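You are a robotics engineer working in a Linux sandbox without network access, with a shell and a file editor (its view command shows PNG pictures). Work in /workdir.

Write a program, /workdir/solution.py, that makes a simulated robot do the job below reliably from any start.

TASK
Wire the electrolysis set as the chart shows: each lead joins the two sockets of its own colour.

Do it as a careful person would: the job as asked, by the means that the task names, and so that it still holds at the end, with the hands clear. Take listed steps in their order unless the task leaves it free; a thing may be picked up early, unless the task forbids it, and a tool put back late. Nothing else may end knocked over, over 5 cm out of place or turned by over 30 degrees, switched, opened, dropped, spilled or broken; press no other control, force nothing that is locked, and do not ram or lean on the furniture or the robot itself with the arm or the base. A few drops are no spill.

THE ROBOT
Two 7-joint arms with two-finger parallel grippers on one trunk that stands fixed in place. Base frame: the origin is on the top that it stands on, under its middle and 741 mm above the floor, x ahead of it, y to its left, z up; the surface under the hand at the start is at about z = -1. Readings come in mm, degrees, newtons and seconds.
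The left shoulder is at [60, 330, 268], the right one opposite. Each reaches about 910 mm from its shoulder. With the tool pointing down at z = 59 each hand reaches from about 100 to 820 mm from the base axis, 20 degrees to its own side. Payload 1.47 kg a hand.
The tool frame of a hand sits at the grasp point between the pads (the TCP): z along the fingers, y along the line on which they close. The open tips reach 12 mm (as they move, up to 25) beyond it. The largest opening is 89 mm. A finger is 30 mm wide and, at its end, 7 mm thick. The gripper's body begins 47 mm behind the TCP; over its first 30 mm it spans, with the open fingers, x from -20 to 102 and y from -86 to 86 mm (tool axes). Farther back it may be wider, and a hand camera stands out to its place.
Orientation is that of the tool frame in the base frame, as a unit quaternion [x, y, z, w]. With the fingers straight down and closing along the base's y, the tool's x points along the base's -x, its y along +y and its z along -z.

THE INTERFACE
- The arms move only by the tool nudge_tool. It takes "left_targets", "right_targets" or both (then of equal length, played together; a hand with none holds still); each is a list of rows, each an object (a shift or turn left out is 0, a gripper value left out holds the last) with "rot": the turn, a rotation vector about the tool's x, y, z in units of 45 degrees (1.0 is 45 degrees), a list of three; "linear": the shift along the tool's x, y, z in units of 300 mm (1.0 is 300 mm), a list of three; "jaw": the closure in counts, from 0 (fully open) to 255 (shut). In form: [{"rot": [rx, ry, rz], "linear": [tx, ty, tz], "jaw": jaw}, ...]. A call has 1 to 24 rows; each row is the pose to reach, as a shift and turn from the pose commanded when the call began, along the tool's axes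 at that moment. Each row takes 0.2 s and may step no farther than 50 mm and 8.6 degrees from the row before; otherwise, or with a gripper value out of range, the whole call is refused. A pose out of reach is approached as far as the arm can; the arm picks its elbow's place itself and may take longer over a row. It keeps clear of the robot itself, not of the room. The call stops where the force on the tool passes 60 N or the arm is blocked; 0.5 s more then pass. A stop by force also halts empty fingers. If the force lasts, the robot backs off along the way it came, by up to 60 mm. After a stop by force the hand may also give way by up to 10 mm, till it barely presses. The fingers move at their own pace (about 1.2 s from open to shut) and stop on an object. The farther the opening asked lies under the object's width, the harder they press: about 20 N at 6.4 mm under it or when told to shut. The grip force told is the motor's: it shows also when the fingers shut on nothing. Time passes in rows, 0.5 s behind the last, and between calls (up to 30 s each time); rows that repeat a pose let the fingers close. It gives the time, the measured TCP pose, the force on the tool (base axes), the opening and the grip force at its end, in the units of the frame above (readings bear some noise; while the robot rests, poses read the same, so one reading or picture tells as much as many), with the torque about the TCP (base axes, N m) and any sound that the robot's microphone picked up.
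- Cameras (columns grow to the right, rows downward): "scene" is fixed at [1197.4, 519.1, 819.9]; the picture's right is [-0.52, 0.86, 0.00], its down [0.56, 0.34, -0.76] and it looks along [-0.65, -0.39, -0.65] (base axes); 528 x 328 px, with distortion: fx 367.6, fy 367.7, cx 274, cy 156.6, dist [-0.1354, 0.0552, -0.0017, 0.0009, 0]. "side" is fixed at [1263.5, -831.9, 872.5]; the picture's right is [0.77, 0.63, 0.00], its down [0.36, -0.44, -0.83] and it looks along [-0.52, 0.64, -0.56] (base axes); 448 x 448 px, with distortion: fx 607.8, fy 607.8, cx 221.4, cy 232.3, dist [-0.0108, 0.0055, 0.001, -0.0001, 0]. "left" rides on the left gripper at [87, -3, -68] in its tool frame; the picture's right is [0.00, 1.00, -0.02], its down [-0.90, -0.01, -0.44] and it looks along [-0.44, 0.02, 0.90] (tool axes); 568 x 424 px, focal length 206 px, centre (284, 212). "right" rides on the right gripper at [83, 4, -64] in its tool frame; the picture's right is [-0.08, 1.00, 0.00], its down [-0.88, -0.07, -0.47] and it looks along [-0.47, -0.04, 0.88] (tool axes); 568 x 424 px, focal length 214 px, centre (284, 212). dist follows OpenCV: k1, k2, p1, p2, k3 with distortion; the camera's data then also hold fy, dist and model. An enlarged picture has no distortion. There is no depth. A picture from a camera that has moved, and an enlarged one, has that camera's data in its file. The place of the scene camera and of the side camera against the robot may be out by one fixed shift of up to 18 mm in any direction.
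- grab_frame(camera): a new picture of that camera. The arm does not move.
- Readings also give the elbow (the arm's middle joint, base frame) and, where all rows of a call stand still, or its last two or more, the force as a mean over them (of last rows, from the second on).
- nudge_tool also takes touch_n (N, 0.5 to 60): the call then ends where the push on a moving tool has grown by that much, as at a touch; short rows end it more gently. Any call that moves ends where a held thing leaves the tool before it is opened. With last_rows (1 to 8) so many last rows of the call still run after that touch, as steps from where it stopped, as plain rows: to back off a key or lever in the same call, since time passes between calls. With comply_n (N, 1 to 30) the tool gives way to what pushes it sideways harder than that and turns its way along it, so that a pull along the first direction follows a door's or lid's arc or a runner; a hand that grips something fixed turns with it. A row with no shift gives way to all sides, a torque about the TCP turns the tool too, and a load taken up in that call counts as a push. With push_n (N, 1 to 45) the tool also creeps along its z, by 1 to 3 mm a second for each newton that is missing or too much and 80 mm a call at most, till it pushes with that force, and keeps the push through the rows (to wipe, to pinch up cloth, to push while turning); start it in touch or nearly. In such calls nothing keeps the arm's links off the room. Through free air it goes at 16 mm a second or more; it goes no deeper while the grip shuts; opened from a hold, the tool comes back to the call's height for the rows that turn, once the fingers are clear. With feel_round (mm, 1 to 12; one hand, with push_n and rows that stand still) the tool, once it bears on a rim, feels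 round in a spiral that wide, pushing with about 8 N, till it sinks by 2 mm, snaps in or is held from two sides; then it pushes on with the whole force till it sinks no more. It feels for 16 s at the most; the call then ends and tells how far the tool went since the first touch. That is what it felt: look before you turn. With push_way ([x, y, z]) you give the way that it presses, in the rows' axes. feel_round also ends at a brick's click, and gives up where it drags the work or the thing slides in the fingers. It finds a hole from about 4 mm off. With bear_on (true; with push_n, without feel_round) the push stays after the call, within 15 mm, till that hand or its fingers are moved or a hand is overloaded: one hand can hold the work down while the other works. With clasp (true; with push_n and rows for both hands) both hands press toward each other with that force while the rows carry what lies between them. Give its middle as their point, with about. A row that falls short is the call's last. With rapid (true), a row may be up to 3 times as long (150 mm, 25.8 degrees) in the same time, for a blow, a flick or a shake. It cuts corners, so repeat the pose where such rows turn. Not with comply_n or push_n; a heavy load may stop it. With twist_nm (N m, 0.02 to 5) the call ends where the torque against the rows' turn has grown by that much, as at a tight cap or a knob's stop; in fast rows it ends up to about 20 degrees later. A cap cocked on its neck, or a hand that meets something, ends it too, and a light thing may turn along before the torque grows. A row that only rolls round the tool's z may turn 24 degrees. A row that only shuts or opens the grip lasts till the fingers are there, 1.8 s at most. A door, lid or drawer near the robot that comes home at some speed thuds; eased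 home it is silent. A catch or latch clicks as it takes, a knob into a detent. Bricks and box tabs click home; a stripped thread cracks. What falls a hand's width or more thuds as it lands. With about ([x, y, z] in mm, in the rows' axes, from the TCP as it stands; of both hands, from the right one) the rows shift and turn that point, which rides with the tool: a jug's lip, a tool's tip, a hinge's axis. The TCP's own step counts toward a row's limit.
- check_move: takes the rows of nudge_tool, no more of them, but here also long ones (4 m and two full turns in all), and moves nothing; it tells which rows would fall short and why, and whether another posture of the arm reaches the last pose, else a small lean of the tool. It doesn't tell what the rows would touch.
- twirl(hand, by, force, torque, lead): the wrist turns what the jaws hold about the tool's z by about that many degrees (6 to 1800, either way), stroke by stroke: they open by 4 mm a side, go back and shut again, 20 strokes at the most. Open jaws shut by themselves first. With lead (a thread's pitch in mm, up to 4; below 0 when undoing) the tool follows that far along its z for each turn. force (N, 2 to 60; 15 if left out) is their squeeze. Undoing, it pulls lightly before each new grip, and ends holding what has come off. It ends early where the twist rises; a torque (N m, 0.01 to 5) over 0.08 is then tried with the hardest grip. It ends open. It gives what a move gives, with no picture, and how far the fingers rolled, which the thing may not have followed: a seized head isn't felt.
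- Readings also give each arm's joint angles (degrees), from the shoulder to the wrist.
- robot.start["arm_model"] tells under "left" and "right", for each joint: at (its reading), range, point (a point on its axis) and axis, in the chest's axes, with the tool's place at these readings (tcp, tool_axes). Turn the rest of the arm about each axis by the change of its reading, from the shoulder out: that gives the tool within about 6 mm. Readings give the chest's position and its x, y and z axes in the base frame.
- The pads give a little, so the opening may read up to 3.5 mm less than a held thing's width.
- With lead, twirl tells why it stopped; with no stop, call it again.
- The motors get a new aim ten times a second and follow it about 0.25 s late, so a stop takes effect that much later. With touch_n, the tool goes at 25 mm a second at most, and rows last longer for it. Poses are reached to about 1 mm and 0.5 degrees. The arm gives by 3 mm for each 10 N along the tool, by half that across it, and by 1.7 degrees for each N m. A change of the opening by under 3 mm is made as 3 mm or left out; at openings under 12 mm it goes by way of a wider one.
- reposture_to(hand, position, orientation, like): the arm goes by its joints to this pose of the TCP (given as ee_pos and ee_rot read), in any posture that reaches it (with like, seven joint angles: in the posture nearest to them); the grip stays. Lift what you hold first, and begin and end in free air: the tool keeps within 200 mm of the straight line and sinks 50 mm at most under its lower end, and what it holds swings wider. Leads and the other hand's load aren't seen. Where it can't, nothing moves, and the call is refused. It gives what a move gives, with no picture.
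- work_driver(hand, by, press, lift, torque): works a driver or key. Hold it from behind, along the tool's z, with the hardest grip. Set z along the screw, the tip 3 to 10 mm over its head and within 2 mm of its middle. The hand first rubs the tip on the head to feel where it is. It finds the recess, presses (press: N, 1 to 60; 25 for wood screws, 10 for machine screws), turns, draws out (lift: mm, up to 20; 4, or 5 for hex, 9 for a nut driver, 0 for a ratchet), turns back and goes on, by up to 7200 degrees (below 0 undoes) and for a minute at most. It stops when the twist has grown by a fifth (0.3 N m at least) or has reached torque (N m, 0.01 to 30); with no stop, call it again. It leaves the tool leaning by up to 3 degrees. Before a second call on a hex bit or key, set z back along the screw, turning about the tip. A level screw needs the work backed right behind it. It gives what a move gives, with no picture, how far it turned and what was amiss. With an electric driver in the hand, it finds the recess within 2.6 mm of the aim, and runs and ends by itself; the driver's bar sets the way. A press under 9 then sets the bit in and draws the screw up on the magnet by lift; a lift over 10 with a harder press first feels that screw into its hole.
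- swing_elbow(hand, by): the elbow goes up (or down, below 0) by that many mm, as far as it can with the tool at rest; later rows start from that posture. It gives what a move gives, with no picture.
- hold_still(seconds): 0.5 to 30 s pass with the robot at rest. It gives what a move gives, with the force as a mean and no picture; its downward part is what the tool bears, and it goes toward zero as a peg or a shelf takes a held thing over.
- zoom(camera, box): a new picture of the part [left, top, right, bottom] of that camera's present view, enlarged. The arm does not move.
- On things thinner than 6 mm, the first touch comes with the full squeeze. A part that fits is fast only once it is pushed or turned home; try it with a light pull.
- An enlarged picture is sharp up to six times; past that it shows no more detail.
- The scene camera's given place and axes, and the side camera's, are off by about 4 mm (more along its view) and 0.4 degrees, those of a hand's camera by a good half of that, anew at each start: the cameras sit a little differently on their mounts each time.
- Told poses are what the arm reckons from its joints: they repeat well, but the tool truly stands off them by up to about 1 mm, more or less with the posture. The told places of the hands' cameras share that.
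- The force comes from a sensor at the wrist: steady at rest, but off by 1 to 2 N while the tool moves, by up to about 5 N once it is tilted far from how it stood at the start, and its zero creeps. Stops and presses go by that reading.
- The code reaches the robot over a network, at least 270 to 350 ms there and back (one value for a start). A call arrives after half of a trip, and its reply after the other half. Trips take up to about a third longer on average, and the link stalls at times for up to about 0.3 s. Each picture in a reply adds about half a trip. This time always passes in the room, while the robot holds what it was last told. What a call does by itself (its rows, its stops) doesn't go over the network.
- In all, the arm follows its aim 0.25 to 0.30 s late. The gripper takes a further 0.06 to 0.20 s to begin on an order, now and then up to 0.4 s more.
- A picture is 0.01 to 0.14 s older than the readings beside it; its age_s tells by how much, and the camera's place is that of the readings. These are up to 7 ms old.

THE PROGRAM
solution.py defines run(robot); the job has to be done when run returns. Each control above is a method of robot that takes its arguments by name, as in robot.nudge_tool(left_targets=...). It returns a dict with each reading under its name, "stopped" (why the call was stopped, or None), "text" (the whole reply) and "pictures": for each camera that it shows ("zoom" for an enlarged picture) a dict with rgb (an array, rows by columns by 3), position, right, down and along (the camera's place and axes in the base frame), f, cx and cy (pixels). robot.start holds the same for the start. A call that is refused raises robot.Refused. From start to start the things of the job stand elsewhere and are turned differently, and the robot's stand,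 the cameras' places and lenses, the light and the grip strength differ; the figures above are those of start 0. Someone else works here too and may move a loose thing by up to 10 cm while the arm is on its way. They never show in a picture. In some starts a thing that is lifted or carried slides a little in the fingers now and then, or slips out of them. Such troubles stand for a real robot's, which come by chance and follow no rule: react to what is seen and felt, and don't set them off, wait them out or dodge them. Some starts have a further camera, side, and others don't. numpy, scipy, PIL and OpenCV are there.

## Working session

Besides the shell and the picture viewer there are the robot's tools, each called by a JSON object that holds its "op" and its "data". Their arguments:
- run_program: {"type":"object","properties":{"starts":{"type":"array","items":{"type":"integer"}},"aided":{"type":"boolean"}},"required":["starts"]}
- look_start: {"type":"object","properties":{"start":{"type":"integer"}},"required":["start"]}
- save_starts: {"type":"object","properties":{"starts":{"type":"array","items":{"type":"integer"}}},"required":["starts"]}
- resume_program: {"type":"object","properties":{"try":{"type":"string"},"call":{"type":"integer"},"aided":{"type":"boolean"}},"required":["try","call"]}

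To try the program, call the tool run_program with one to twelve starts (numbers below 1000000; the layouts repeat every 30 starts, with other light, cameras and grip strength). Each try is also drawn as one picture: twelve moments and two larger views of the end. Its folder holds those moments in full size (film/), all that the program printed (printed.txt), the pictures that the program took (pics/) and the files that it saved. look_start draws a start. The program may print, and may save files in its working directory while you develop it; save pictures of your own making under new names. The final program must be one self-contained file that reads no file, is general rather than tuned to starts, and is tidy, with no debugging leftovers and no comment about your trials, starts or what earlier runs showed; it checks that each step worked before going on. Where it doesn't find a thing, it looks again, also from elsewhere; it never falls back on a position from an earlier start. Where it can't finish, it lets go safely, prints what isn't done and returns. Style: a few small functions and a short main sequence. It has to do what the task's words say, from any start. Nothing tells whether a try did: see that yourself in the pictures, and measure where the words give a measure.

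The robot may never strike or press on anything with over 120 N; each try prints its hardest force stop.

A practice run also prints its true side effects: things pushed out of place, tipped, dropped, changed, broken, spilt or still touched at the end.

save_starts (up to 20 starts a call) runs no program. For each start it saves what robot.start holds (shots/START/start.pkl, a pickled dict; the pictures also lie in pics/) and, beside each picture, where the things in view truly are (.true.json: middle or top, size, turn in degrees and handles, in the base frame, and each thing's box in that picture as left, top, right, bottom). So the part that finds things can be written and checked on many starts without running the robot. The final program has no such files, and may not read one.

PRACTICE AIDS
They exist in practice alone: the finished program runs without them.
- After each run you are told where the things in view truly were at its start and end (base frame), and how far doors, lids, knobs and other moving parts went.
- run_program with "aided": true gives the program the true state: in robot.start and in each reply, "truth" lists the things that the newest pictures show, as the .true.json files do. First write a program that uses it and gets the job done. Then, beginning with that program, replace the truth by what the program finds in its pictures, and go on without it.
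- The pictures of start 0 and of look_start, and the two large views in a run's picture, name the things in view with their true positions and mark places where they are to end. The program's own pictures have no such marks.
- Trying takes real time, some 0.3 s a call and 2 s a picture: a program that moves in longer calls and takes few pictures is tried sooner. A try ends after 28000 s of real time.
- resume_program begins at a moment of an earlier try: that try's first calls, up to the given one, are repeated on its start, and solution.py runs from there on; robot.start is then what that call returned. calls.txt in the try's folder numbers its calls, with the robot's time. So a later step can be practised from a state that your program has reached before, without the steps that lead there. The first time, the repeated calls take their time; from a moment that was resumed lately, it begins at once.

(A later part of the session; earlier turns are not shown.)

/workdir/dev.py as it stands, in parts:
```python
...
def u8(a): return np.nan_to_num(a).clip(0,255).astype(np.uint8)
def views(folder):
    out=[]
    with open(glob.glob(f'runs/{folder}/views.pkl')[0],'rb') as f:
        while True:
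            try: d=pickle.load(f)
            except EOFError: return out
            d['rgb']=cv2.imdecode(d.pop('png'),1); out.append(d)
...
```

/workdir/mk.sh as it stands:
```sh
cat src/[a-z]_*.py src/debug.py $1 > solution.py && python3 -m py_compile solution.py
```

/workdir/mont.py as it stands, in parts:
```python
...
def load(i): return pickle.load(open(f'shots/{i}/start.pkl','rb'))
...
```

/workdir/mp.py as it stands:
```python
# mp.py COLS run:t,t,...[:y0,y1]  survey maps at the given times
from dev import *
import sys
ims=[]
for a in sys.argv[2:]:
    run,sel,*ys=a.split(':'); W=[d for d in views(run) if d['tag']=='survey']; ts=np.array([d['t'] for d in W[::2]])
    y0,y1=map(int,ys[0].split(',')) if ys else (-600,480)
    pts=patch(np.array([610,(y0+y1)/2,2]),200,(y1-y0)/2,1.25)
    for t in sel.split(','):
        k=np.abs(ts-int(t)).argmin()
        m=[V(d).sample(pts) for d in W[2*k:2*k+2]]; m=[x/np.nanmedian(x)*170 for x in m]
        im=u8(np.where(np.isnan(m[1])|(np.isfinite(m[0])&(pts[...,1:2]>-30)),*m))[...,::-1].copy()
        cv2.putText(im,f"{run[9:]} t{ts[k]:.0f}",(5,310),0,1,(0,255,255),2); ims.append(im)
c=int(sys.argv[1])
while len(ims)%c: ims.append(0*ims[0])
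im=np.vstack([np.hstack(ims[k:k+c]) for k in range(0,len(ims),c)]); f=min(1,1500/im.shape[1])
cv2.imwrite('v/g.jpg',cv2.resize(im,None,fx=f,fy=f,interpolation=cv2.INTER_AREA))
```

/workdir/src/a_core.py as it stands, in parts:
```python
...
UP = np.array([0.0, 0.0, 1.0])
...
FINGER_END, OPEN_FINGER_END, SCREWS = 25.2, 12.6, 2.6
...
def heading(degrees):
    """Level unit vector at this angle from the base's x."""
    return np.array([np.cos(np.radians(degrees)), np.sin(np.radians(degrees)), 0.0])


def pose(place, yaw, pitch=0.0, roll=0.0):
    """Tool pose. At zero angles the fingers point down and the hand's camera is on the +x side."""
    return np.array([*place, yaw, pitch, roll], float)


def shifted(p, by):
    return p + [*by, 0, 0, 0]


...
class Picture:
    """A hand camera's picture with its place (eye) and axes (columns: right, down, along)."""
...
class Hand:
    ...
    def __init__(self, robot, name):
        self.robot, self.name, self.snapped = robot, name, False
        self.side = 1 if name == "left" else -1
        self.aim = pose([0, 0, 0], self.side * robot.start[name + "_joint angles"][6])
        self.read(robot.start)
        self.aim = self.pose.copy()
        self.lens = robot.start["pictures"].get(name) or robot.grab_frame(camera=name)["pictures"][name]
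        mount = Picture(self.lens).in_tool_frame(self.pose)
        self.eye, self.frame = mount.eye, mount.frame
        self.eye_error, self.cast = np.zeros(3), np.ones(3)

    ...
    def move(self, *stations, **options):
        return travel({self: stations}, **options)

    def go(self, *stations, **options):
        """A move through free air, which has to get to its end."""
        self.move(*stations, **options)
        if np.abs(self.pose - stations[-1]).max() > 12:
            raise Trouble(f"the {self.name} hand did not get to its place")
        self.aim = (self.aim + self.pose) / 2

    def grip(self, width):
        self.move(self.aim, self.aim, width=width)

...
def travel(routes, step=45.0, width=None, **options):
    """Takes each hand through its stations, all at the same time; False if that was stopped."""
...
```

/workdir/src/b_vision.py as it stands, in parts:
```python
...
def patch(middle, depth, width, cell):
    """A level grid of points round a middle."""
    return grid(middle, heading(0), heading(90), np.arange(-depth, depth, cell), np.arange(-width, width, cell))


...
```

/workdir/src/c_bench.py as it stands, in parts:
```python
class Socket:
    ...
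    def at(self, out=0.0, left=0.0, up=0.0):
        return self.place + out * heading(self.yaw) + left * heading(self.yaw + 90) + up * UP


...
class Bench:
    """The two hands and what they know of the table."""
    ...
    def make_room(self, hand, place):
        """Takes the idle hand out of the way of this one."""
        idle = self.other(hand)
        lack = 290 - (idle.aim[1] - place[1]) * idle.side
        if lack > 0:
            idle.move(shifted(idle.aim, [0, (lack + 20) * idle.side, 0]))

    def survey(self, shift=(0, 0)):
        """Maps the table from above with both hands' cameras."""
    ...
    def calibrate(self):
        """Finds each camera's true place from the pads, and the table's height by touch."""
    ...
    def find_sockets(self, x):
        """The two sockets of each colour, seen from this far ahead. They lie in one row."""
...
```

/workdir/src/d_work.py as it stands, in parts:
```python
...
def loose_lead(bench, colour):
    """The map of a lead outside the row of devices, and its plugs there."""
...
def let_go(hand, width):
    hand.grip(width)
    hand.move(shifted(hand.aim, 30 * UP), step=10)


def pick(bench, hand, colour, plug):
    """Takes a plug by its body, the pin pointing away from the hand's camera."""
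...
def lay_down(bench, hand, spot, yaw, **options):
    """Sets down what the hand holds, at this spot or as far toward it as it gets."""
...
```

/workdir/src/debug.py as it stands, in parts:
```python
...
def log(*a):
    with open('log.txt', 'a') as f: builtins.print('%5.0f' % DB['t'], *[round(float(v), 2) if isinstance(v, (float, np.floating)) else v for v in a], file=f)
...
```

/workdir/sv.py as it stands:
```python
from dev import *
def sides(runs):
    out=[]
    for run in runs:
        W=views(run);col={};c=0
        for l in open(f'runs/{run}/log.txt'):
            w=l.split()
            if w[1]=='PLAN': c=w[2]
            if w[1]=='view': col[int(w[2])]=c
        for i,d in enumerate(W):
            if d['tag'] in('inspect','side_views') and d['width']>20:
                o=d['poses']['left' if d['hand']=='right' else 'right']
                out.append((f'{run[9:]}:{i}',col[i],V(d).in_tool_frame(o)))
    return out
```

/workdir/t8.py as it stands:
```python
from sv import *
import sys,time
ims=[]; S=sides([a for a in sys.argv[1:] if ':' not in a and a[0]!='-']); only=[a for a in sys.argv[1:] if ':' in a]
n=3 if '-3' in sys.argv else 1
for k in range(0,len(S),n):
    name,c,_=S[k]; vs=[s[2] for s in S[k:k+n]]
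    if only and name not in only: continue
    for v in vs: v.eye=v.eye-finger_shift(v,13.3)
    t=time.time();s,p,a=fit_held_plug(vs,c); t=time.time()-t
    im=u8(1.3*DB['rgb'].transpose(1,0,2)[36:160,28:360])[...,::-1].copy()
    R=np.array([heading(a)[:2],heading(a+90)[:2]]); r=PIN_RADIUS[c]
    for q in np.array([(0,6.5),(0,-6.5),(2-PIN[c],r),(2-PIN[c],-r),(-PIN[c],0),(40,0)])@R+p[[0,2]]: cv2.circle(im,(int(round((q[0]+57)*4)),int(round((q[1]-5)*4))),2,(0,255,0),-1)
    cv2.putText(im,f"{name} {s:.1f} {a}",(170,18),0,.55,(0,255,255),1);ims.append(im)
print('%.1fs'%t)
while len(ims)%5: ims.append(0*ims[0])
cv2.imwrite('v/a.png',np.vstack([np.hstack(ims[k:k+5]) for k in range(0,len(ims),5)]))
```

```bash
cd /workdir && awk '$1>=1100 && $1<=1200' runs/017_start13/log.txt | grep -E "push|eased|hole|backed|socket " | tr -s ' ' | cut -c1-90 | head -28; grep -h held runs/017_*/log.txt | awk '{printf "%s ",$3}'; grep -E "^ *10(8|9).*view" runs/017_start13/log.txt | tr '\n' ';'; awk '$1>=60 && $1<=135' runs/017_start2/log.txt | grep -E "view.*line|hole|socket " | tr -s ' '
```

```text
 1104 socket [ 449.4 -100.6 32.4] 5.17 10.75 0.06 0.37
 1147 backed 9.02 0.09 [-2.2 0.5 0.1]
 1149 hole [ 0. -0.3 -0.7] 0.25
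 1152 push 0.0 -2.72 -0.14 -0.33 [0. 0. 0.] [-2.2 0.5 0.1] 0.0 12.7 False
 1153 push -0.25 -0.48 0.26 0.47 [-0.3 0.5 0.3] [-1.5 0.7 -0.2] 0.0 12.7 False
 1154 push 0.33 1.82 0.25 -0.23 [0.3 0.3 0.4] [-1.6 0.5 -0.3] 0.0 12.7 False
 1156 push 0.45 4.0 0.85 -0.23 [ 0.6 -1.6 1.7] [-1.7 0.6 -0.1] 0.1 12.7 False
 1158 push 2.09 6.84 0.7 -0.03 [ 2.3 -2.2 1. ] [-2.5 -0.2 -0.3] 0.1 12.7 False
 1159 push 4.56 10.74 0.55 -0.03 [ 4.6 -0.2 -0.3] [-1.6 0.5 0. ] 0.1 12.7 False
 1160 push 7.57 12.42 0.58 -0.73 [ 7.6 0. -1.7] [-3.4 1.3 -0.1] 0.2 12.7 False
 1162 push 8.56 15.15 0.92 -0.53 [ 8.5 1.1 -0.2] [-3.6 1.2 -1.4] 0.4 12.7 False
 1164 push 11.63 17.21 1.35 -0.83 [11.7 -0.3 -2.4] [-4.7 2.1 -0.6] 1.4 12.7 False
 1165 push 14.56 17.45 2.34 -1.13 [14.6 0.2 -4.3] [-9.1 2.3 0.3] 3.4 12.7 False
 1167 push 19.46 17.97 2.73 -0.93 [19.5 0.4 -5.1] [-14. 2.1 1.5] 4.1 12.7 False
 1168 push 22.86 19.95 2.64 -1.33 [22.8 1.7 -4.6] [-18.9 2.4 3.5] 4.2 12.7 False
 1170 push 25.35 22.16 2.64 -1.63 [25.3 1.7 -4.4] [-24.2 3.5 5.2] 4.2 12.7 False
 1171 push 26.24 25.34 2.45 -1.83 [26.2 1.6 -3.9] [-29.6 3.6 4.8] 4.2 12.7 False
 1173 push 29.81 27.14 2.48 -1.83 [29.7 2.6 -5.2] [-29.3 2.6 3.9] 4.3 12.7 False
 1174 push 33.72 29.64 2.56 -2.03 [33.6 2.9 -5.5] [-30. 4. 5.2] 4.3 12.7 False
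 1176 push 35.83 30.32 2.71 -2.33 [35.8 2. -4.9] [-30.8 2.1 4.4] 5.2 12.7 False
 1177 push 38.49 30.88 3.11 -2.23 [38.5 1.6 -5.2] [-32.7 0.8 4.4] 6.8 12.7 False
 1179 push 41.55 31.23 3.28 -2.13 [41.5 2.4 -5.1] [-35.4 0.6 4.7] 8.9 12.7 False
 1180 push 43.94 31.62 3.61 -2.03 [44. 1.3 -4.3] [-37.9 0. 6.1] 10.4 12.7 False
 1182 push 47.09 31.63 4.29 -2.03 [47. 3.1 -6.8] [-40.3 0.1 6.7] 12.8 12.7 False
 1184 eased [-1. -0.2 0.3] 4.35 -1.13 [-12.1 -1. 3.2]
 1189 push 0.0 31.7 4.24 -1.63 [0. 0. 0.] [-12.1 -1. 3.2] 0.0 12.7 False
 1191 push 5.78 32.82 4.39 -2.03 [5.8 0. 0.3] [-12.4 -1.5 1.1] 0.5 12.7 False
 1192 push 9.55 34.67 4.73 -2.33 [9.5 1. 0.1] [-13.2 -1.8 -0.3] 0.5 12.7 False
3.46 1.52 3.67 3.68 3.06 0.97 1.22 3.19 left 2.18 3.68 3.55 3.8 3.35 3.18 3.73 3.02 3.67 3.65 3.6 3.67 3.62 3.72 3.63 3.63 3.4 3.29 3.74 3.63 right right  1086 view 152 survey left; 1086 view 153 survey right; 1091 view 154 measure right; 1093 view 155 seek right; 1097 view 156 survey left; 1097 view 157 survey right; 100 view 16 line_up left
 100 hole [ 0. -0. -0.6] 0.25
 114 view 17 line_up left
 114 hole [-0. 0.3 -0.8] 0.25
 128 view 18 line_up left
 128 hole [-0.2 2. 0.5] 0.25
```

```bash
cd /workdir && python3 t8.py -3 017_start2 017_start13 && python3 - <<'E'
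from dev import *
a=cv2.imread('v/a.png')
ims=[views('017_start2')[i]['rgb'] for i in (16,18)]+[views('017_start13')[i]['rgb'] for i in (154,)]+[d['rgb'] for d in views('017_start13') if d['tag']=='line_up'][-1:]
b=np.hstack([cv2.resize(i[::-1,::-1,::-1],(415,310)) for i in ims])
cv2.imwrite('v/g.jpg',np.vstack([a,b]))
E
```

```text
0.9s
```

View /workdir/v/g.jpg

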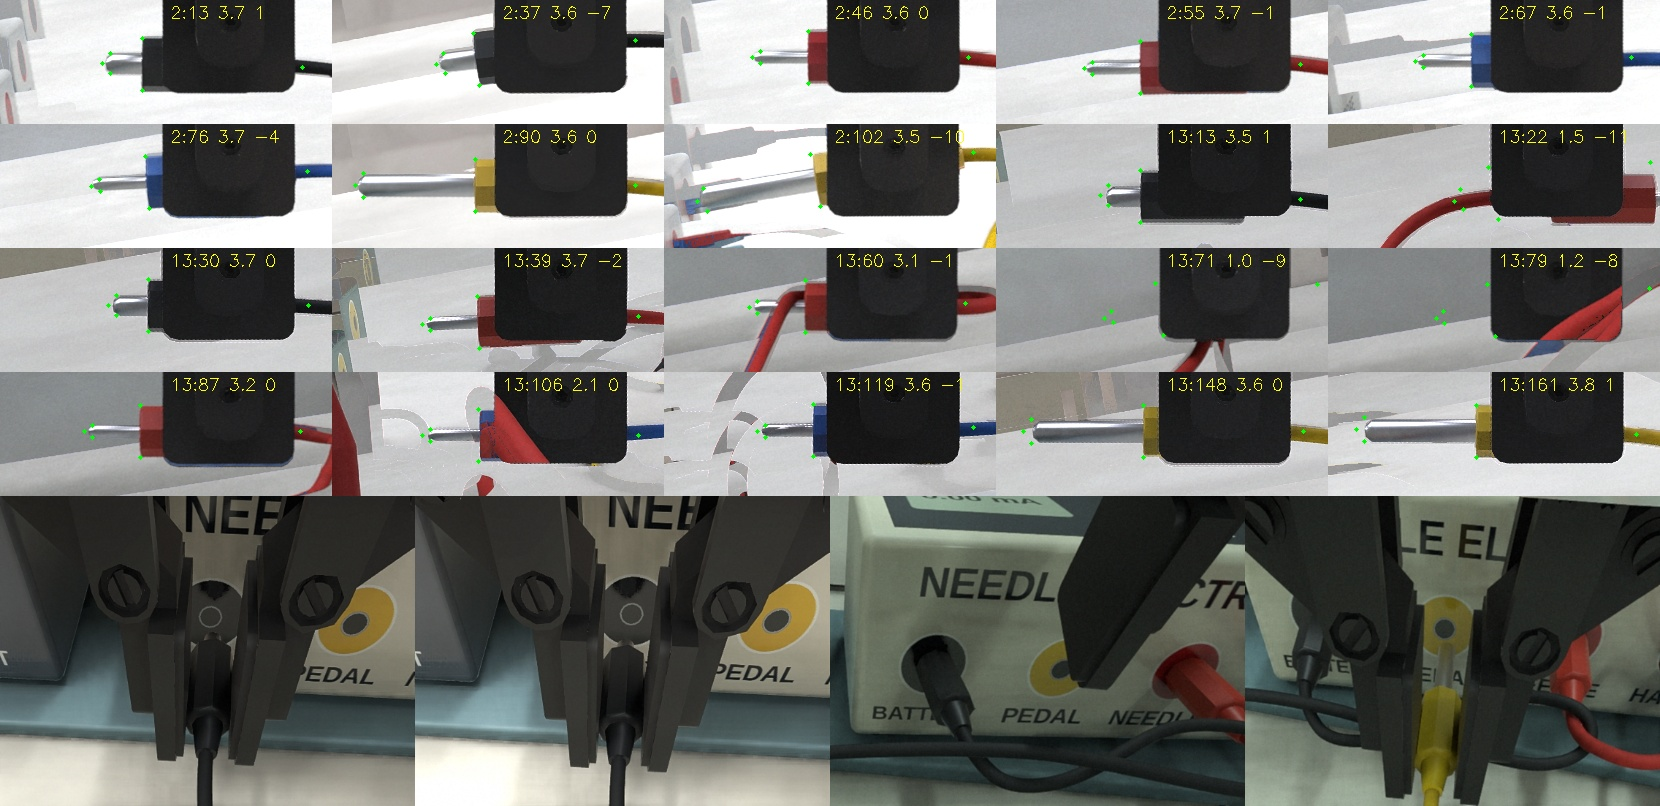

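```bash
cd /workdir && awk '$1>=50 && $1<=152' runs/017_start2/log.txt | grep -E "push|eased|hole|backed|socket |held" | tr -s ' ' | cut -c1-80 | head -36; python3 sm.py -a 017_start2 | grep -o "e(.*)" | grep -o " e([^)]*)$" | tr -d '\n'
```

```text
 59 socket [494.3 37.5 37.4] 6.72 11.46 0.04 0.84
 82 held 3.67 [-21.5 0. 21. ] 1
 98 backed 10.54 0.13 [-0.5 -0.4 -0.3]
 100 hole [ 0. -0. -0.6] 0.25
 102 push 0.0 -3.1 0.08 1.1 [0. 0. 0.] [-0.5 -0.4 -0.3] 0.0 13.5 False
 104 push 0.87 -0.81 -0.29 0.0 [ 0.9 -0.2 0.3] [-0.2 -0.5 -0.1] 0.0 13.5 False
 105 push 4.62 -0.04 -0.64 0.0 [ 4.6 0.4 -0.3] [-1.3 -0.7 -0.2] 0.5 13.5 False
 106 push 7.35 0.2 -0.45 0.0 [ 7.4 0. -1.8] [-4.1 -0.5 0.7] 1.2 13.5 False
 108 push 9.64 0.3 -0.49 -0.1 [ 9.8 -0.8 -2.1] [-7.1 -1.6 2.4] 1.4 13.5 False
 109 push 13.28 0.44 -0.47 -0.5 [13.4 -0.2 -3.5] [-8.9 -1.3 3.3] 2.0 13.5 False
 111 eased [0.1 0.4 0.2] -0.3 -0.2 [-3.2 -1.6 0.6]
 114 hole [-0. 0.3 -0.8] 0.25
 115 push 0.0 -3.34 0.0 0.1 [0. 0. 0.] [-3.2 -1.6 0.6] 0.0 13.5 False
 117 push 1.38 0.12 -0.62 0.1 [ 1.4 -0.1 0. ] [ 0. -1.2 0.4] -1.6 13.5 False
 118 push 2.66 0.75 -0.24 0.2 [ 2.8 -1. -0.8] [ 0.5 -0.7 -0.1] -0.3 13.5 False
 120 push 4.38 0.58 -0.42 0.0 [ 4.5 -0.8 -1.5] [-1.6 -0.4 0.4] 1.4 13.5 False
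 121 push 9.45 0.79 -0.58 -0.3 [ 9.6 -0.7 -3.9] [-5.8 -1.7 2.1] 1.7 13.5 False
 122 push 11.34 1.08 -0.54 0.2 [11.5 -0.7 -4. ] [-8.3 -0.9 3. ] 1.9 13.5 False
 124 push 13.93 1.49 -0.95 0.3 [14. 0.2 -4.3] [-12.2 -1.8 3.1] 2.5 13.5 False
 125 eased [-1.2 -1. 0.6] -1.2 0.7 [-2.5 -1.8 1.6]
 128 hole [-0.2 2. 0.5] 0.25
 130 push 0.0 -3.43 0.1 0.0 [0. 0. 0.] [-2.5 -1.8 1.6] 0.0 13.5 False
 132 push 0.42 -0.64 -0.28 -0.7 [0.4 0.2 0.1] [-1.2 -1.6 0.6] -0.4 13.5 False
 133 push 3.08 1.38 -0.21 -0.1 [3. 0.9 1. ] [-1.2 -1.7 0.5] -0.4 13.5 False
 135 push 4.38 1.98 -0.31 -0.2 [ 4.3 0.9 -0.5] [-0.8 -0.8 0.4] -0.2 13.5 False
 136 push 6.54 2.14 0.19 -0.4 [ 6.6 -0.1 -1.3] [-2.6 -0.2 0.4] 1.4 13.5 False
 138 push 10.05 2.14 0.03 -0.7 [10.2 -0.7 -3.1] [-6.3 -1.8 2.3] 1.9 13.5 False
 139 push 11.18 3.46 -0.07 -0.6 [11.3 -0.4 -2.4] [-9.5 -3. 3.7] 2.3 13.5 False
 140 push 12.93 4.7 0.09 -0.3 [13.1 -0.7 -3.4] [-12. -2.7 5.6] 2.3 13.5 False
 142 push 19.28 5.59 -0.12 -0.4 [19.5 -0.7 -4.9] [-15.8 -4.3 7.3] 2.3 13.5 False
 143 push 19.41 8.36 -0.49 0.0 [19.5 0.4 -3.7] [-18.5 -3.5 7.8] 2.7 13.5 True
 146 eased [-2.6 -0.5 2.4] -0.64 0.0 [ 0.2 -1.6 1.9]
 e(-0.6,0.0)
```

```bash
cd /workdir && cat > src/exp3.py <<'E'
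def run(robot):
    bench = Bench(robot); L, R = bench.hands
    travel({hand: [pose([480, 300 * hand.side, 300], hand.aim[3])] for hand in bench.hands})
    bench.survey(); bench.calibrate(); bench.find_sockets(590); bench.survey()
    lead, plugs = loose_lead(bench, 'blue')
    plug = min(plugs[:2], key=lambda p: p.place[0])
    pick(bench, R, 'blue', plug)
    out = []
    for w in (0, 2, 5, 0):
        R.grip(w); out.append((w, R.width, R.reply['right_grasp_force']))
    log('GRIP', out)
    R.move(shifted(R.aim, 2 * UP)); f0 = R.force; out = []
    for k in range(12):
        g = shifted(R.aim, 15 * heading(plug.direction))
        R.move(g, g, step=5); out.append(round(float((f0 - R.force) @ heading(plug.direction)), 1))
    log('PULL', out, R.width)
    R.move(shifted(R.aim, -1 * UP)); let_go(R, 89); bench.survey()
E
sh mk.sh src/exp3.py
```

```text
(no output)
```

{"op": "run_program", "data": {"starts": [8,17,38], "aided": true}}

```text
start 8: the program ran to its end; ended at 103 s after 54 calls; force stops 0; side effects: none; picture: runs/018_start8/film.png
truly, at the start (base frame, mm): red lead middle [715.0, 179.0, -6.0]; red plug middle [673.0, 83.0, -2.0], turned 152.0 degrees; red plug middle [640.0, 106.0, -2.0], turned -36.0 degrees; yellow lead middle [650.0, -305.0, -5.0]; yellow plug middle [673.0, -433.0, -2.0], turned -73.0 degrees; yellow plug middle [595.0, -397.0, -2.0], turned -20.0 degrees; blue lead middle [486.0, -334.0, -5.0]; blue plug middle [549.0, -420.0, -2.0], turned -155.0 degrees; blue plug middle [512.0, -438.0, -2.0], turned -147.0 degrees; black lead middle [665.0, 256.0, -5.0]; black plug middle [624.0, 167.0, -2.0], turned 159.0 degrees; black plug middle [596.0, 176.0, -2.0], turned -137.0 degrees; battery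 block middle [419.0, -167.0, 34.0], turned 82.0 degrees; foot switch middle [405.0, -269.0, 35.0], turned 83.0 degrees; electrolysis unit middle [440.0, -11.0, 44.0], turned 83.0 degrees; electrolysis board middle [446.0, -12.0, -3.0], turned 83.0 degrees
truly, at the end (base frame, mm): red lead middle [715.0, 179.0, -6.0]; red plug middle [673.0, 83.0, -2.0], turned 152.0 degrees; red plug middle [640.0, 106.0, -2.0], turned -35.0 degrees; yellow lead middle [651.0, -306.0, -5.0]; yellow plug middle [672.0, -432.0, -2.0], turned -100.0 degrees; yellow plug middle [594.0, -400.0, -2.0], turned -128.0 degrees; blue lead middle [576.0, -443.0, -5.0]; blue plug middle [635.0, -519.0, -2.0], turned -160.0 degrees; blue plug middle [599.0, -560.0, -2.0], turned -156.0 degrees; black lead middle [665.0, 256.0, -5.0]; black plug middle [624.0, 167.0, -2.0], turned 159.0 degrees; black plug middle [596.0, 176.0, -2.0], turned -137.0 degrees; battery block middle [490.0, -278.0, 34.0], turned 90.0 degrees; foot switch middle [489.0, -381.0, 35.0], turned 90.0 degrees; needle dock middle [490.0, 139.0, 60.0], turned 90.0 degrees; hand electrode middle [490.0, 36.0, 38.0], turned 90.0 degrees

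start 17: the simulator could not run this start; take another

start 38: the program ran to its end; ended at 106 s after 53 calls; force stops 0; side effects: none; picture: runs/018_start38/film.png
truly, at the start (base frame, mm): red lead middle [715.0, 179.0, -6.0]; red plug middle [673.0, 83.0, -2.0], turned 152.0 degrees; red plug middle [640.0, 106.0, -2.0], turned -36.0 degrees; yellow lead middle [649.0, -306.0, -5.0]; yellow plug middle [674.0, -437.0, -2.0], turned -156.0 degrees; yellow plug middle [596.0, -396.0, -2.0], turned -13.0 degrees; blue lead middle [485.0, -334.0, -5.0]; blue plug middle [549.0, -420.0, -2.0], turned -155.0 degrees; blue plug middle [512.0, -438.0, -2.0], turned -144.0 degrees; black lead middle [665.0, 256.0, -5.0]; black plug middle [624.0, 168.0, -2.0], turned 160.0 degrees; black plug middle [596.0, 176.0, -2.0], turned -147.0 degrees; foot switch middle [405.0, -269.0, 35.0], turned 83.0 degrees; battery block middle [419.0, -167.0, 34.0], turned 82.0 degrees; electrolysis unit middle [440.0, -11.0, 44.0], turned 83.0 degrees; wiring chart middle [218.0, 29.0, 116.0], turned 78.0 degrees
truly, at the end (base frame, mm): red lead middle [715.0, 179.0, -6.0]; red plug middle [673.0, 83.0, -2.0], turned 152.0 degrees; red plug middle [640.0, 106.0, -2.0], turned -35.0 degrees; yellow lead middle [649.0, -306.0, -5.0]; yellow plug middle [674.0, -437.0, -2.0], turned -156.0 degrees; yellow plug middle [596.0, -396.0, -2.0], turned -12.0 degrees; blue lead middle [576.0, -448.0, -5.0]; blue plug middle [645.0, -529.0, -2.0], turned -152.0 degrees; blue plug middle [600.0, -558.0, -2.0], turned -154.0 degrees; black lead middle [665.0, 256.0, -5.0]; black plug middle [624.0, 168.0, -2.0], turned 160.0 degrees; black plug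 middle [596.0, 176.0, -2.0], turned -147.0 degrees; battery block middle [492.0, -289.0, 33.0], turned 90.0 degrees; foot switch middle [491.0, -391.0, 34.0], turned 90.0 degrees; needle dock middle [490.0, 128.0, 61.0], turned 90.0 degrees; electrolysis unit middle [492.0, -132.0, 44.0], turned 90.0 degrees
```

```bash
cd /workdir && grep -hE "GRIP|PULL" runs/018_*/log.txt; python3 - <<'E'
import json,glob,numpy as np
for s in range(30):
    T={}
    for f in glob.glob(f'shots/{s}/pics/*.true.json'):
        d=json.load(open(f)); d=d if isinstance(d,list) else d.get('things',d)
        for t in d: T[t['name']]=t
    if s==8: print({k:v for k,v in T['blue lead'].items()}); print(T['electrolysis board'])
E
python3 - <<'E'
import os; os.chdir('/workdir')
from dev import *
ims=[]
for s in range(30):
    st=pickle.load(open(f'shots/{s}/start.pkl','rb')); pts=patch(np.array([620,-20,0]),190,560,3.7)
    im=Picture(st['pictures']['scene']); 
    d=st['pictures']['scene']; seen=(pts-im.eye)@im.frame
    uv=cv2.projectPoints(seen.reshape(-1,3),np.zeros(3),np.zeros(3),np.array([[d['f'],0,d['cx']],[0,d['f'],d['cy']],[0,0,1.]]),np.array(d.get('dist',[0]*5),float))[0].reshape(*pts.shape[:2],2).astype(np.float32)
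    m=cv2.remap(im.rgb,uv,None,cv2.INTER_LINEAR); m=u8(m/np.median(m)*160)[...,::-1].copy(); cv2.putText(m,str(s),(2,98),0,.5,(0,255,255),2); ims.append(m)
cv2.imwrite('v/g.jpg',np.vstack([np.hstack(ims[k:k+5]) for k in range(0,30,5)]))
E
```

```text
   72 GRIP [(0, 12.8, 28.2), (2, 12.8, 27.9), (5, 12.8, 27.3), (0, 12.8, 27.9)]
   94 PULL [15.6, 32.8, 27.7, 30.4, 32.6, 33.5, 34.0, 34.3, 35.4, 36.1, 33.9, 35.0] 12.8
   70 GRIP [(0, 13.2, 28.0), (2, 13.2, 28.0), (5, 13.2, 28.2), (0, 13.2, 27.8)]
   91 PULL [15.7, 30.0, 27.5, 27.6, 29.3, 28.1, 33.3, 33.8, 33.9, 33.5, 33.5, 32.0] 13.2
{'name': 'blue lead', 'centre': [486.0, -334.0, -5.0], 'corners': [[470.0, -264.0, -7.0], [444.0, -275.0, -7.0], [502.0, -418.0, -2.0], [540.0, -400.0, -2.0]], 'top_z': -2.0, 'box': [86, 217, 134, 239]}
{'name': 'electrolysis board', 'centre': [446.0, -12.0, -3.0], 'size': [619.0, 122.0, 7.0], 'yaw': 83.0, 'tilt': 1, 'foot_top_z': [-8.0, 3.0], 'box': [94, 168, 357, 227]}
```

View /workdir/v/g.jpg

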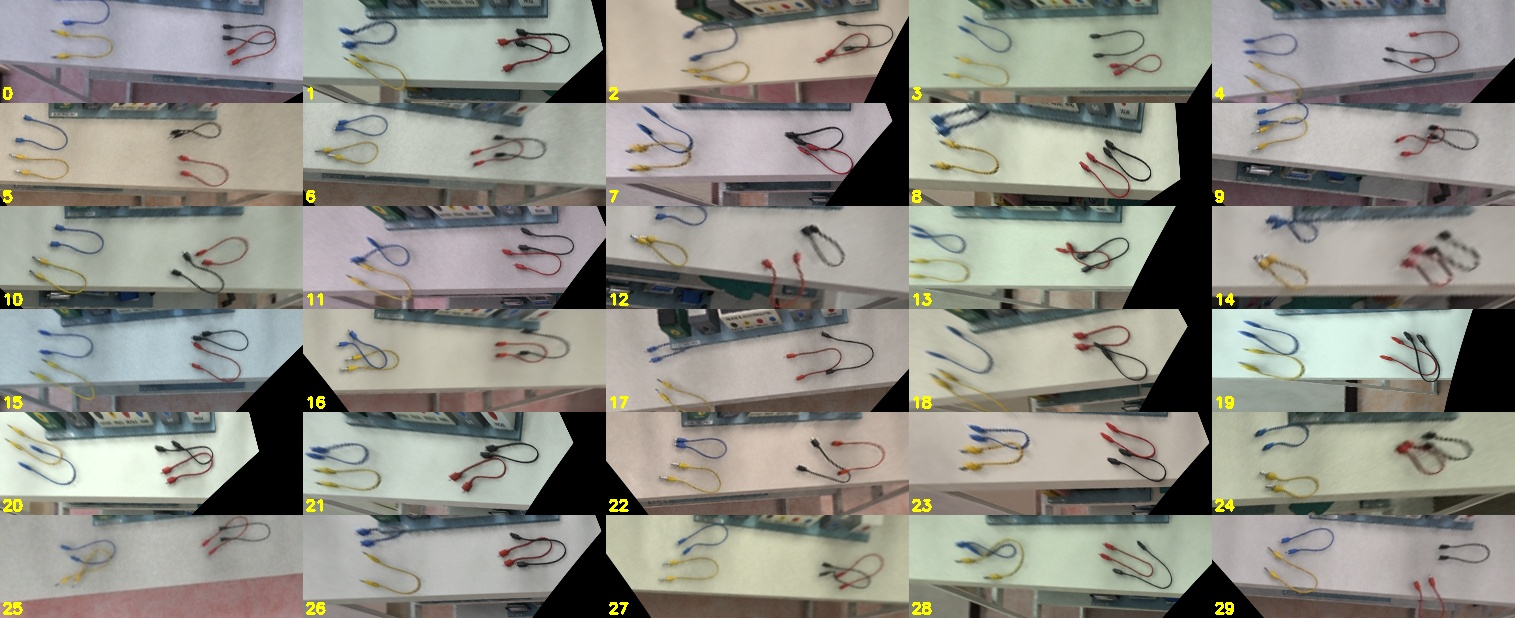

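```bash
cd /workdir && cat > src/exp3.py <<'E'
def run(robot):
    bench = Bench(robot); L, R = bench.hands
    travel({hand: [pose([480, 300 * hand.side, 300], hand.aim[3])] for hand in bench.hands})
    bench.survey(); bench.calibrate(); bench.find_sockets(590); bench.survey()
    lead, plugs = loose_lead(bench, 'blue')
    plug = min(plugs[:2], key=lambda p: p.place[0])
    pick(bench, R, 'blue', plug)
    f0 = R.force
    for k in range(14):
        g = shifted(R.aim, 12 * UP + (6 if k > 6 else 0) * heading(plug.direction)); g[4] = min(45, 6 * (k + 1))
        R.move(g, g, step=4); f = f0 - R.force
        T = {t['name']: t for t in robot.grab_frame(camera='scene')['truth']} if k % 2 else {}
        log('PULL', R.pose[2].round(), f @ heading(plug.direction), f[2], R.width, *[(T[n]['centre'], T[n].get('tilt')) for n in ('foot switch', 'battery block') if n in T][:1])
    lay_down(bench, R, np.array([*(plug.place + 70 * heading(plug.direction))[:2], bench.table]), R.aim[3]); bench.survey()
E
sh mk.sh src/exp3.py
```

```text
(no output)
```

{"op": "run_program", "data": {"starts": [8,47,26], "aided": true}}

```text
start 8: the program ran to its end; ended at 108 s after 59 calls; force stops 0; side effects: none; picture: runs/019_start8/film.png
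truly, at the start (base frame, mm): red lead middle [715.0, 179.0, -6.0]; red plug middle [673.0, 83.0, -2.0], turned 152.0 degrees; red plug middle [640.0, 106.0, -2.0], turned -36.0 degrees; yellow lead middle [650.0, -305.0, -5.0]; yellow plug middle [673.0, -433.0, -2.0], turned -73.0 degrees; yellow plug middle [595.0, -397.0, -2.0], turned -20.0 degrees; blue lead middle [486.0, -334.0, -5.0]; blue plug middle [549.0, -420.0, -2.0], turned -155.0 degrees; blue plug middle [512.0, -438.0, -2.0], turned -147.0 degrees; black lead middle [665.0, 256.0, -5.0]; black plug middle [624.0, 167.0, -2.0], turned 159.0 degrees; black plug middle [596.0, 176.0, -2.0], turned -137.0 degrees; battery block middle [419.0, -167.0, 34.0], turned 82.0 degrees; foot switch middle [405.0, -269.0, 35.0], turned 83.0 degrees; electrolysis unit middle [440.0, -11.0, 44.0], turned 83.0 degrees; electrolysis board middle [446.0, -12.0, -3.0], turned 83.0 degrees
truly, at the end (base frame, mm): red lead middle [715.0, 179.0, -6.0]; red plug middle [673.0, 83.0, -2.0], turned 152.0 degrees; red plug middle [640.0, 106.0, -2.0], turned -36.0 degrees; yellow lead middle [650.0, -305.0, -5.0]; yellow plug middle [673.0, -433.0, -2.0], turned -73.0 degrees; yellow plug middle [595.0, -398.0, -2.0], turned -16.0 degrees; blue lead middle [540.0, -378.0, -1.0]; blue plug middle [582.0, -386.0, -2.0], turned 178.0 degrees; blue plug middle [568.0, -530.0, 0.0], turned 61.0 degrees; black lead middle [665.0, 256.0, -5.0]; black plug middle [624.0, 167.0, -2.0], turned 159.0 degrees; black plug middle [596.0, 176.0, -2.0], turned -137.0 degrees; needle dock middle [477.0, 242.0, 60.0], turned 88.0 degrees; foot switch middle [452.0, -277.0, 35.0], turned 87.0 degrees; hand electrode middle [473.0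, 140.0, 38.0], turned 88.0 degrees; battery block middle [458.0, -175.0, 34.0], turned 87.0 degrees

start 47: the program crashed; ended at 108 s after 55 calls; force stops 0; side effects: none; picture: runs/019_start47/film.png
truly, at the start (base frame, mm): red lead middle [624.0, 236.0, -5.0]; red plug middle [687.0, 145.0, -2.0], turned -155.0 degrees; red plug middle [607.0, 123.0, -2.0], turned 6.0 degrees; yellow lead middle [783.0, -253.0, -12.0]; yellow plug middle [754.0, -353.0, 0.0], turned 159.0 degrees; yellow plug middle [710.0, -347.0, -2.0], turned 151.0 degrees; blue lead middle [567.0, -290.0, -5.0]; blue plug middle [624.0, -381.0, -2.0], turned -155.0 degrees; blue plug middle [587.0, -396.0, -2.0], turned -158.0 degrees; black lead middle [597.0, 347.0, -5.0]; black plug middle [666.0, 256.0, -2.0], turned -159.0 degrees; black plug middle [531.0, 239.0, -2.0], turned -26.0 degrees; hand electrode middle [440.0, 155.0, 38.0], turned 99.0 degrees; needle dock middle [422.0, 261.0, 60.0], turned 99.0 degrees; electrolysis unit middle [466.0, -9.0, 44.0], turned 99.0 degrees; wiring chart middle [232.0, 1.0, 123.0], turned 84.0 degrees
truly, at the end (base frame, mm): red lead middle [624.0, 236.0, -5.0]; red plug middle [687.0, 145.0, -2.0], turned -155.0 degrees; red plug middle [607.0, 123.0, -2.0], turned 6.0 degrees; yellow lead middle [783.0, -253.0, -12.0]; yellow plug middle [754.0, -353.0, 0.0], turned 159.0 degrees; yellow plug middle [710.0, -347.0, -2.0], turned 151.0 degrees; blue lead middle [574.0, -305.0, -4.0]; blue plug middle [630.0, -396.0, -2.0], turned -151.0 degrees; blue plug middle [596.0, -409.0, -1.0], turned -168.0 degrees; black lead middle [597.0, 347.0, -5.0]; black plug middle [666.0, 256.0, -2.0], turned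 -159.0 degrees; black plug middle [531.0, 239.0, -2.0], turned -26.0 degrees; foot switch middle [513.0, -293.0, 36.0], turned 98.0 degrees; battery block middle [492.0, -189.0, 35.0], turned 98.0 degrees; needle dock middle [426.0, 245.0, 60.0], turned 99.0 degrees; hand electrode middle [444.0, 139.0, 38.0], turned 100.0 degrees
Traceback (most recent call last):
  File "solution.py", line 855, in run
    lay_down(bench, R, np.array([*(plug.place + 70 * heading(plug.direction))[:2], bench.table]), R.aim[3]); bench.survey()
    ~~~~~~~~^^^^^^^^^^^^^^^^^^^^^^^^^^^^^^^^^^^^^^^^^^^^^^^^^^^^^^^^^^^^^^^^^^^^^^^^^^^^^^^^^^^^^^^^^^^^^^^
  File "solution.py", line 588, in lay_down
    carry(bench, hand, pose(spot + 70 * UP, yaw), **options)
    ~~~~~^^^^^^^^^^^^^^^^^^^^^^^^^^^^^^^^^^^^^^^^^^^^^^^^^^^
  File "solution.py", line 582, in carry
    raise Trouble("a lead slipped out of the fingers")
<run_path>.Trouble: a lead slipped out of the fingers

start 26: the program ran to its end; ended at 105 s after 58 calls; force stops 0; side effects: none; picture: runs/019_start26/film.png
truly, at the start (base frame, mm): red lead middle [545.0, 254.0, -1.0]; red plug middle [602.0, 167.0, 2.0], turned -154.0 degrees; red plug middle [566.0, 147.0, 2.0], turned 25.0 degrees; yellow lead middle [663.0, -237.0, -1.0]; yellow plug middle [676.0, -345.0, 2.0], turned -15.0 degrees; yellow plug middle [581.0, -340.0, 2.0], turned -34.0 degrees; blue lead middle [473.0, -264.0, -2.0]; blue plug middle [530.0, -355.0, 2.0], turned -162.0 degrees; blue plug middle [489.0, -371.0, 2.0], turned 12.0 degrees; black lead middle [552.0, 305.0, 0.0]; black plug middle [606.0, 216.0, 2.0], turned -174.0 degrees; black plug middle [502.0, 192.0, 2.0], turned 164.0 degrees; battery block middle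 [405.0, -149.0, 39.0], turned 95.0 degrees; foot switch middle [416.0, -257.0, 40.0], turned 95.0 degrees; hand electrode middle [381.0, 185.0, 43.0], turned 95.0 degrees; needle dock middle [372.0, 293.0, 65.0], turned 95.0 degrees
truly, at the end (base frame, mm): red lead middle [545.0, 254.0, -1.0]; red plug middle [602.0, 167.0, 2.0], turned -154.0 degrees; red plug middle [566.0, 147.0, 2.0], turned 25.0 degrees; yellow lead middle [664.0, -233.0, -1.0]; yellow plug middle [676.0, -345.0, 2.0], turned -13.0 degrees; yellow plug middle [591.0, -336.0, 2.0], turned -27.0 degrees; blue lead middle [506.0, -325.0, 4.0]; blue plug middle [575.0, -322.0, 2.0], turned -163.0 degrees; blue plug middle [532.0, -449.0, 7.0], turned -166.0 degrees; black lead middle [552.0, 305.0, 0.0]; black plug middle [606.0, 216.0, 2.0], turned -174.0 degrees; black plug middle [502.0, 192.0, 2.0], turned 164.0 degrees; foot switch middle [423.0, -265.0, 38.0], turned 96.0 degrees; hand electrode middle [383.0, 177.0, 43.0], turned 96.0 degrees; needle dock middle [372.0, 285.0, 66.0], turned 96.0 degrees; battery block middle [411.0, -156.0, 38.0], turned 95.0 degrees
```

```bash
cd /workdir && for s in 8 47 26; do echo == $s; grep -hE "PULL|>>" runs/019_start$s/log.txt | tr -s ' ' | cut -d' ' -f4- | sed 's/\.0\b//g' | cut -c1-70 | tr '\n' '|'; echo; done; python3 mp.py 3 019_start8:110:-620,-150 019_start47:110:-620,-150 019_start26:110:-620,-150 && python3 - <<'E'
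import cv2,glob,numpy as np
a=cv2.imread('v/g.jpg'); fs=sorted(glob.glob('runs/019_start8/pics/*scene.png'))
b=np.hstack([cv2.resize(cv2.imread(fs[k])[40:220,100:312],(a.shape[1]//3,320)) for k in (2,4,6)])
cv2.imwrite('v/g.jpg',np.vstack([a[:,:b.shape[1]],b]))
E
```

```text
== 8
29 4.28 1 13.2|39 7.89 2.2 13.2 ([406, -269, 36], 0)|50 12.41 4.7 13.2|60 17.88 8 13.2 ([406, -269, 36], 0)|70 20.8 12 13.2|81 20.8 14.4 13.2 ([420, -272, 36], 0)|94 17.54 14.9 13.2|105 18.52 16.9 13.2 ([430, -274, 35], 0)|116 18.54 18.8 13.2|127 18.25 19.8 13.2 ([440, -276, 36], 0)|143 10.46 10.2 13.2|152 14.05 16.8 13.2 ([444, -276, 35], 0)|163 15.12 19.2 13.2|174 15.28 20.5 13.2 ([453, -277, 36], 0)|
== 47
28 4.06 1.7 12.9|38 8.69 4.6 12.9 ([506, -278, 36], 1)|47 13.28 9.1 12.9|57 15.75 12.9 12.9 ([506, -278, 36], 0)|68 14.78 13.8 12.9|80 10.89 17.5 12.9 ([513, -293, 36], 0)|right [ 583. -387. 102. 112. 42. 0.] stopped in row 4 (right hand): th|102 -0.23 0 0|115 -0.32 0.1 0 ([512, -293, 35], 1)|126 -0.1 0 0|138 -0.2 0 0 ([513, -293, 36], 1)|150 -0.1 0 0|162 -0.2 -0.1 0 ([513, -293, 36], 1)|174 -0.1 0.1 0|186 -0.07 0 0 ([513, -293, 36], 1)|
== 26
33 3.73 2.1 13.3|42 10.5 6.6 13.3 ([416, -257, 40], 0)|51 16.06 13.1 13.3|60 19.46 18.8 13.3 ([416, -258, 41], 0)|71 18.79 23.1 13.3|83 16.33 23.5 13.3 ([419, -263, 41], 0)|96 14.23 23.4 13.3|107 14.56 24 13.3 ([420, -263, 41], 0)|118 15.11 25.4 13.3|130 13.98 24.2 13.3 ([422, -263, 40], 0)|144 11.76 20.4 13.3|153 14.98 26.3 13.3 ([423, -264, 40], 0)|165 13.19 24.2 13.3|176 14.04 25.5 13.3 ([424, -264, 40], 0)|
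```

View /workdir/v/g.jpg

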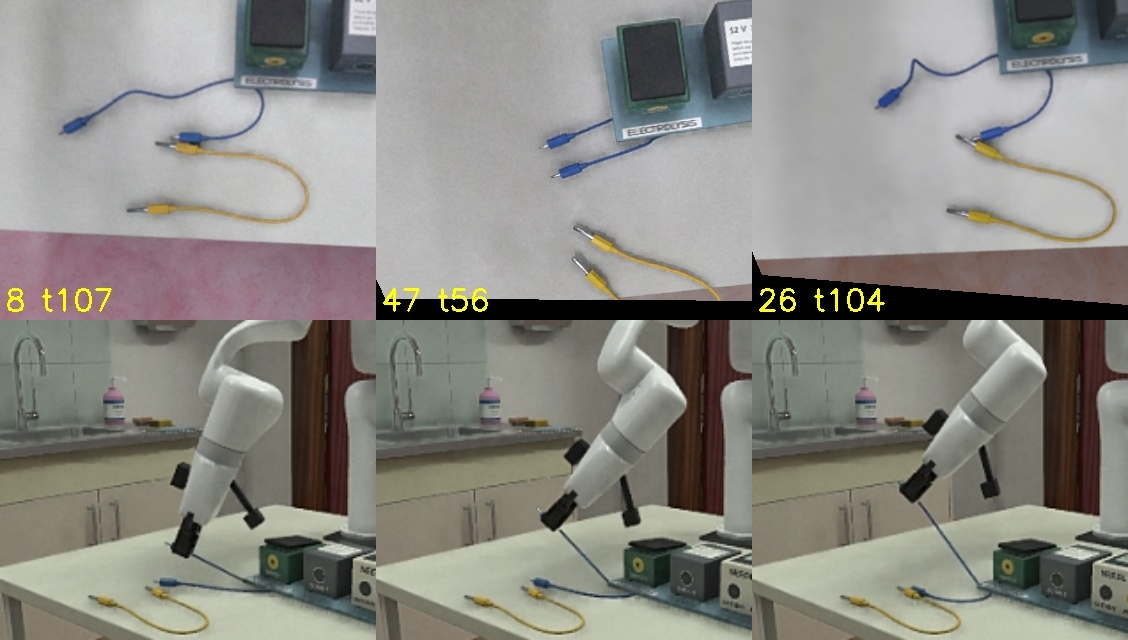

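```bash
cd /workdir && cat > src/exp3.py <<'E'
def run(robot):
    bench = Bench(robot); L, R = bench.hands
    travel({hand: [pose([480, 300 * hand.side, 300], hand.aim[3])] for hand in bench.hands})
    bench.survey(); bench.calibrate(); bench.find_sockets(590); bench.survey()
    s = bench.sockets[1]; out = heading(s.yaw)
    st = pose([*s.at(60, 0)[:2], bench.table + FINGER_END + 1.5], s.yaw)
    bench.make_room(R, st)
    R.go(shifted(st, 100 * UP), shifted(st, 20 * UP), width=0); R.move(st, step=4, touch_n=3)
    R.move(shifted(st, -40 * out), step=2, touch_n=3); log('PULL edge', (R.pose[:3] - s.place) @ out - 16)
    f0 = R.force; o = []
    for k in range(8):
        g = shifted(R.aim, -10 * out)
        R.move(g, g, step=4); o.append(round(float((R.force - f0) @ out)))
    log('PULL', o, (R.pose[:3] - s.place) @ out - 16)
    R.move(shifted(R.aim, 25 * out), shifted(R.aim, 25 * out + 80 * UP), step=10); bench.survey()
E
sh mk.sh src/exp3.py
```

```text
(no output)
```

{"op": "run_program", "data": {"starts": [8,47], "aided": true}}

```text
start 8: the program ran to its end; ended at 78 s after 41 calls; force stops 0; side effects: none; picture: runs/020_start8/film.png
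truly, at the start (base frame, mm): red lead middle [715.0, 179.0, -6.0]; red plug middle [673.0, 83.0, -2.0], turned 152.0 degrees; red plug middle [640.0, 106.0, -2.0], turned -36.0 degrees; yellow lead middle [650.0, -305.0, -5.0]; yellow plug middle [673.0, -433.0, -2.0], turned -73.0 degrees; yellow plug middle [595.0, -397.0, -2.0], turned -20.0 degrees; blue lead middle [486.0, -334.0, -5.0]; blue plug middle [549.0, -420.0, -2.0], turned -155.0 degrees; blue plug middle [512.0, -438.0, -2.0], turned -147.0 degrees; black lead middle [665.0, 256.0, -5.0]; black plug middle [624.0, 167.0, -2.0], turned 159.0 degrees; black plug middle [596.0, 176.0, -2.0], turned -137.0 degrees; battery block middle [419.0, -167.0, 34.0], turned 82.0 degrees; foot switch middle [405.0, -269.0, 35.0], turned 83.0 degrees; electrolysis unit middle [440.0, -11.0, 44.0], turned 83.0 degrees; electrolysis board middle [446.0, -12.0, -3.0], turned 83.0 degrees
truly, at the end (base frame, mm): red lead middle [715.0, 179.0, -6.0]; red plug middle [673.0, 83.0, -2.0], turned 152.0 degrees; red plug middle [640.0, 106.0, -2.0], turned -35.0 degrees; yellow lead middle [650.0, -305.0, -5.0]; yellow plug middle [673.0, -433.0, -2.0], turned -73.0 degrees; yellow plug middle [595.0, -397.0, -2.0], turned -20.0 degrees; blue lead middle [434.0, -326.0, -4.0]; blue plug middle [528.0, -394.0, -2.0], turned -133.0 degrees; blue plug middle [483.0, -412.0, -2.0], turned -131.0 degrees; black lead middle [665.0, 256.0, -5.0]; black plug middle [624.0, 167.0, -2.0], turned 159.0 degrees; black plug middle [596.0, 176.0, -2.0], turned -137.0 degrees; needle dock middle [460.0, 245.0, 61.0], turned 75.0 degrees; hand electrode middle [435.0, 146.0, 39.0], turned 75.0 degrees; foot switch middle [327.0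, -257.0, 34.0], turned 75.0 degrees; battery block middle [354.0, -158.0, 33.0], turned 75.0 degrees

start 47: the program ran to its end; ended at 80 s after 40 calls; force stops 0; side effects: none; picture: runs/020_start47/film.png
truly, at the start (base frame, mm): red lead middle [624.0, 236.0, -5.0]; red plug middle [687.0, 145.0, -2.0], turned -155.0 degrees; red plug middle [607.0, 123.0, -2.0], turned 6.0 degrees; yellow lead middle [783.0, -253.0, -12.0]; yellow plug middle [754.0, -353.0, 0.0], turned 159.0 degrees; yellow plug middle [710.0, -347.0, -2.0], turned 151.0 degrees; blue lead middle [567.0, -290.0, -5.0]; blue plug middle [624.0, -381.0, -2.0], turned -155.0 degrees; blue plug middle [587.0, -396.0, -2.0], turned -158.0 degrees; black lead middle [597.0, 347.0, -5.0]; black plug middle [666.0, 256.0, -2.0], turned -159.0 degrees; black plug middle [531.0, 239.0, -2.0], turned -26.0 degrees; hand electrode middle [440.0, 155.0, 38.0], turned 99.0 degrees; needle dock middle [422.0, 261.0, 60.0], turned 99.0 degrees; electrolysis unit middle [466.0, -9.0, 44.0], turned 99.0 degrees; wiring chart middle [232.0, 1.0, 123.0], turned 84.0 degrees
truly, at the end (base frame, mm): red lead middle [624.0, 236.0, -5.0]; red plug middle [687.0, 145.0, -2.0], turned -155.0 degrees; red plug middle [607.0, 123.0, -2.0], turned 6.0 degrees; yellow lead middle [783.0, -253.0, -12.0]; yellow plug middle [754.0, -353.0, 0.0], turned 159.0 degrees; yellow plug middle [710.0, -347.0, -2.0], turned 151.0 degrees; blue lead middle [510.0, -298.0, -5.0]; blue plug middle [609.0, -364.0, -2.0], turned -106.0 degrees; blue plug middle [534.0, -402.0, -2.0], turned -145.0 degrees; black lead middle [597.0, 347.0, -5.0]; black plug middle [666.0, 256.0, -2.0],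 turned -159.0 degrees; black plug middle [531.0, 239.0, -2.0], turned -26.0 degrees; foot switch middle [428.0, -287.0, 34.0], turned 91.0 degrees; needle dock middle [409.0, 258.0, 61.0], turned 92.0 degrees; hand electrode middle [414.0, 150.0, 39.0], turned 92.0 degrees; battery block middle [420.0, -181.0, 34.0], turned 91.0 degrees
```

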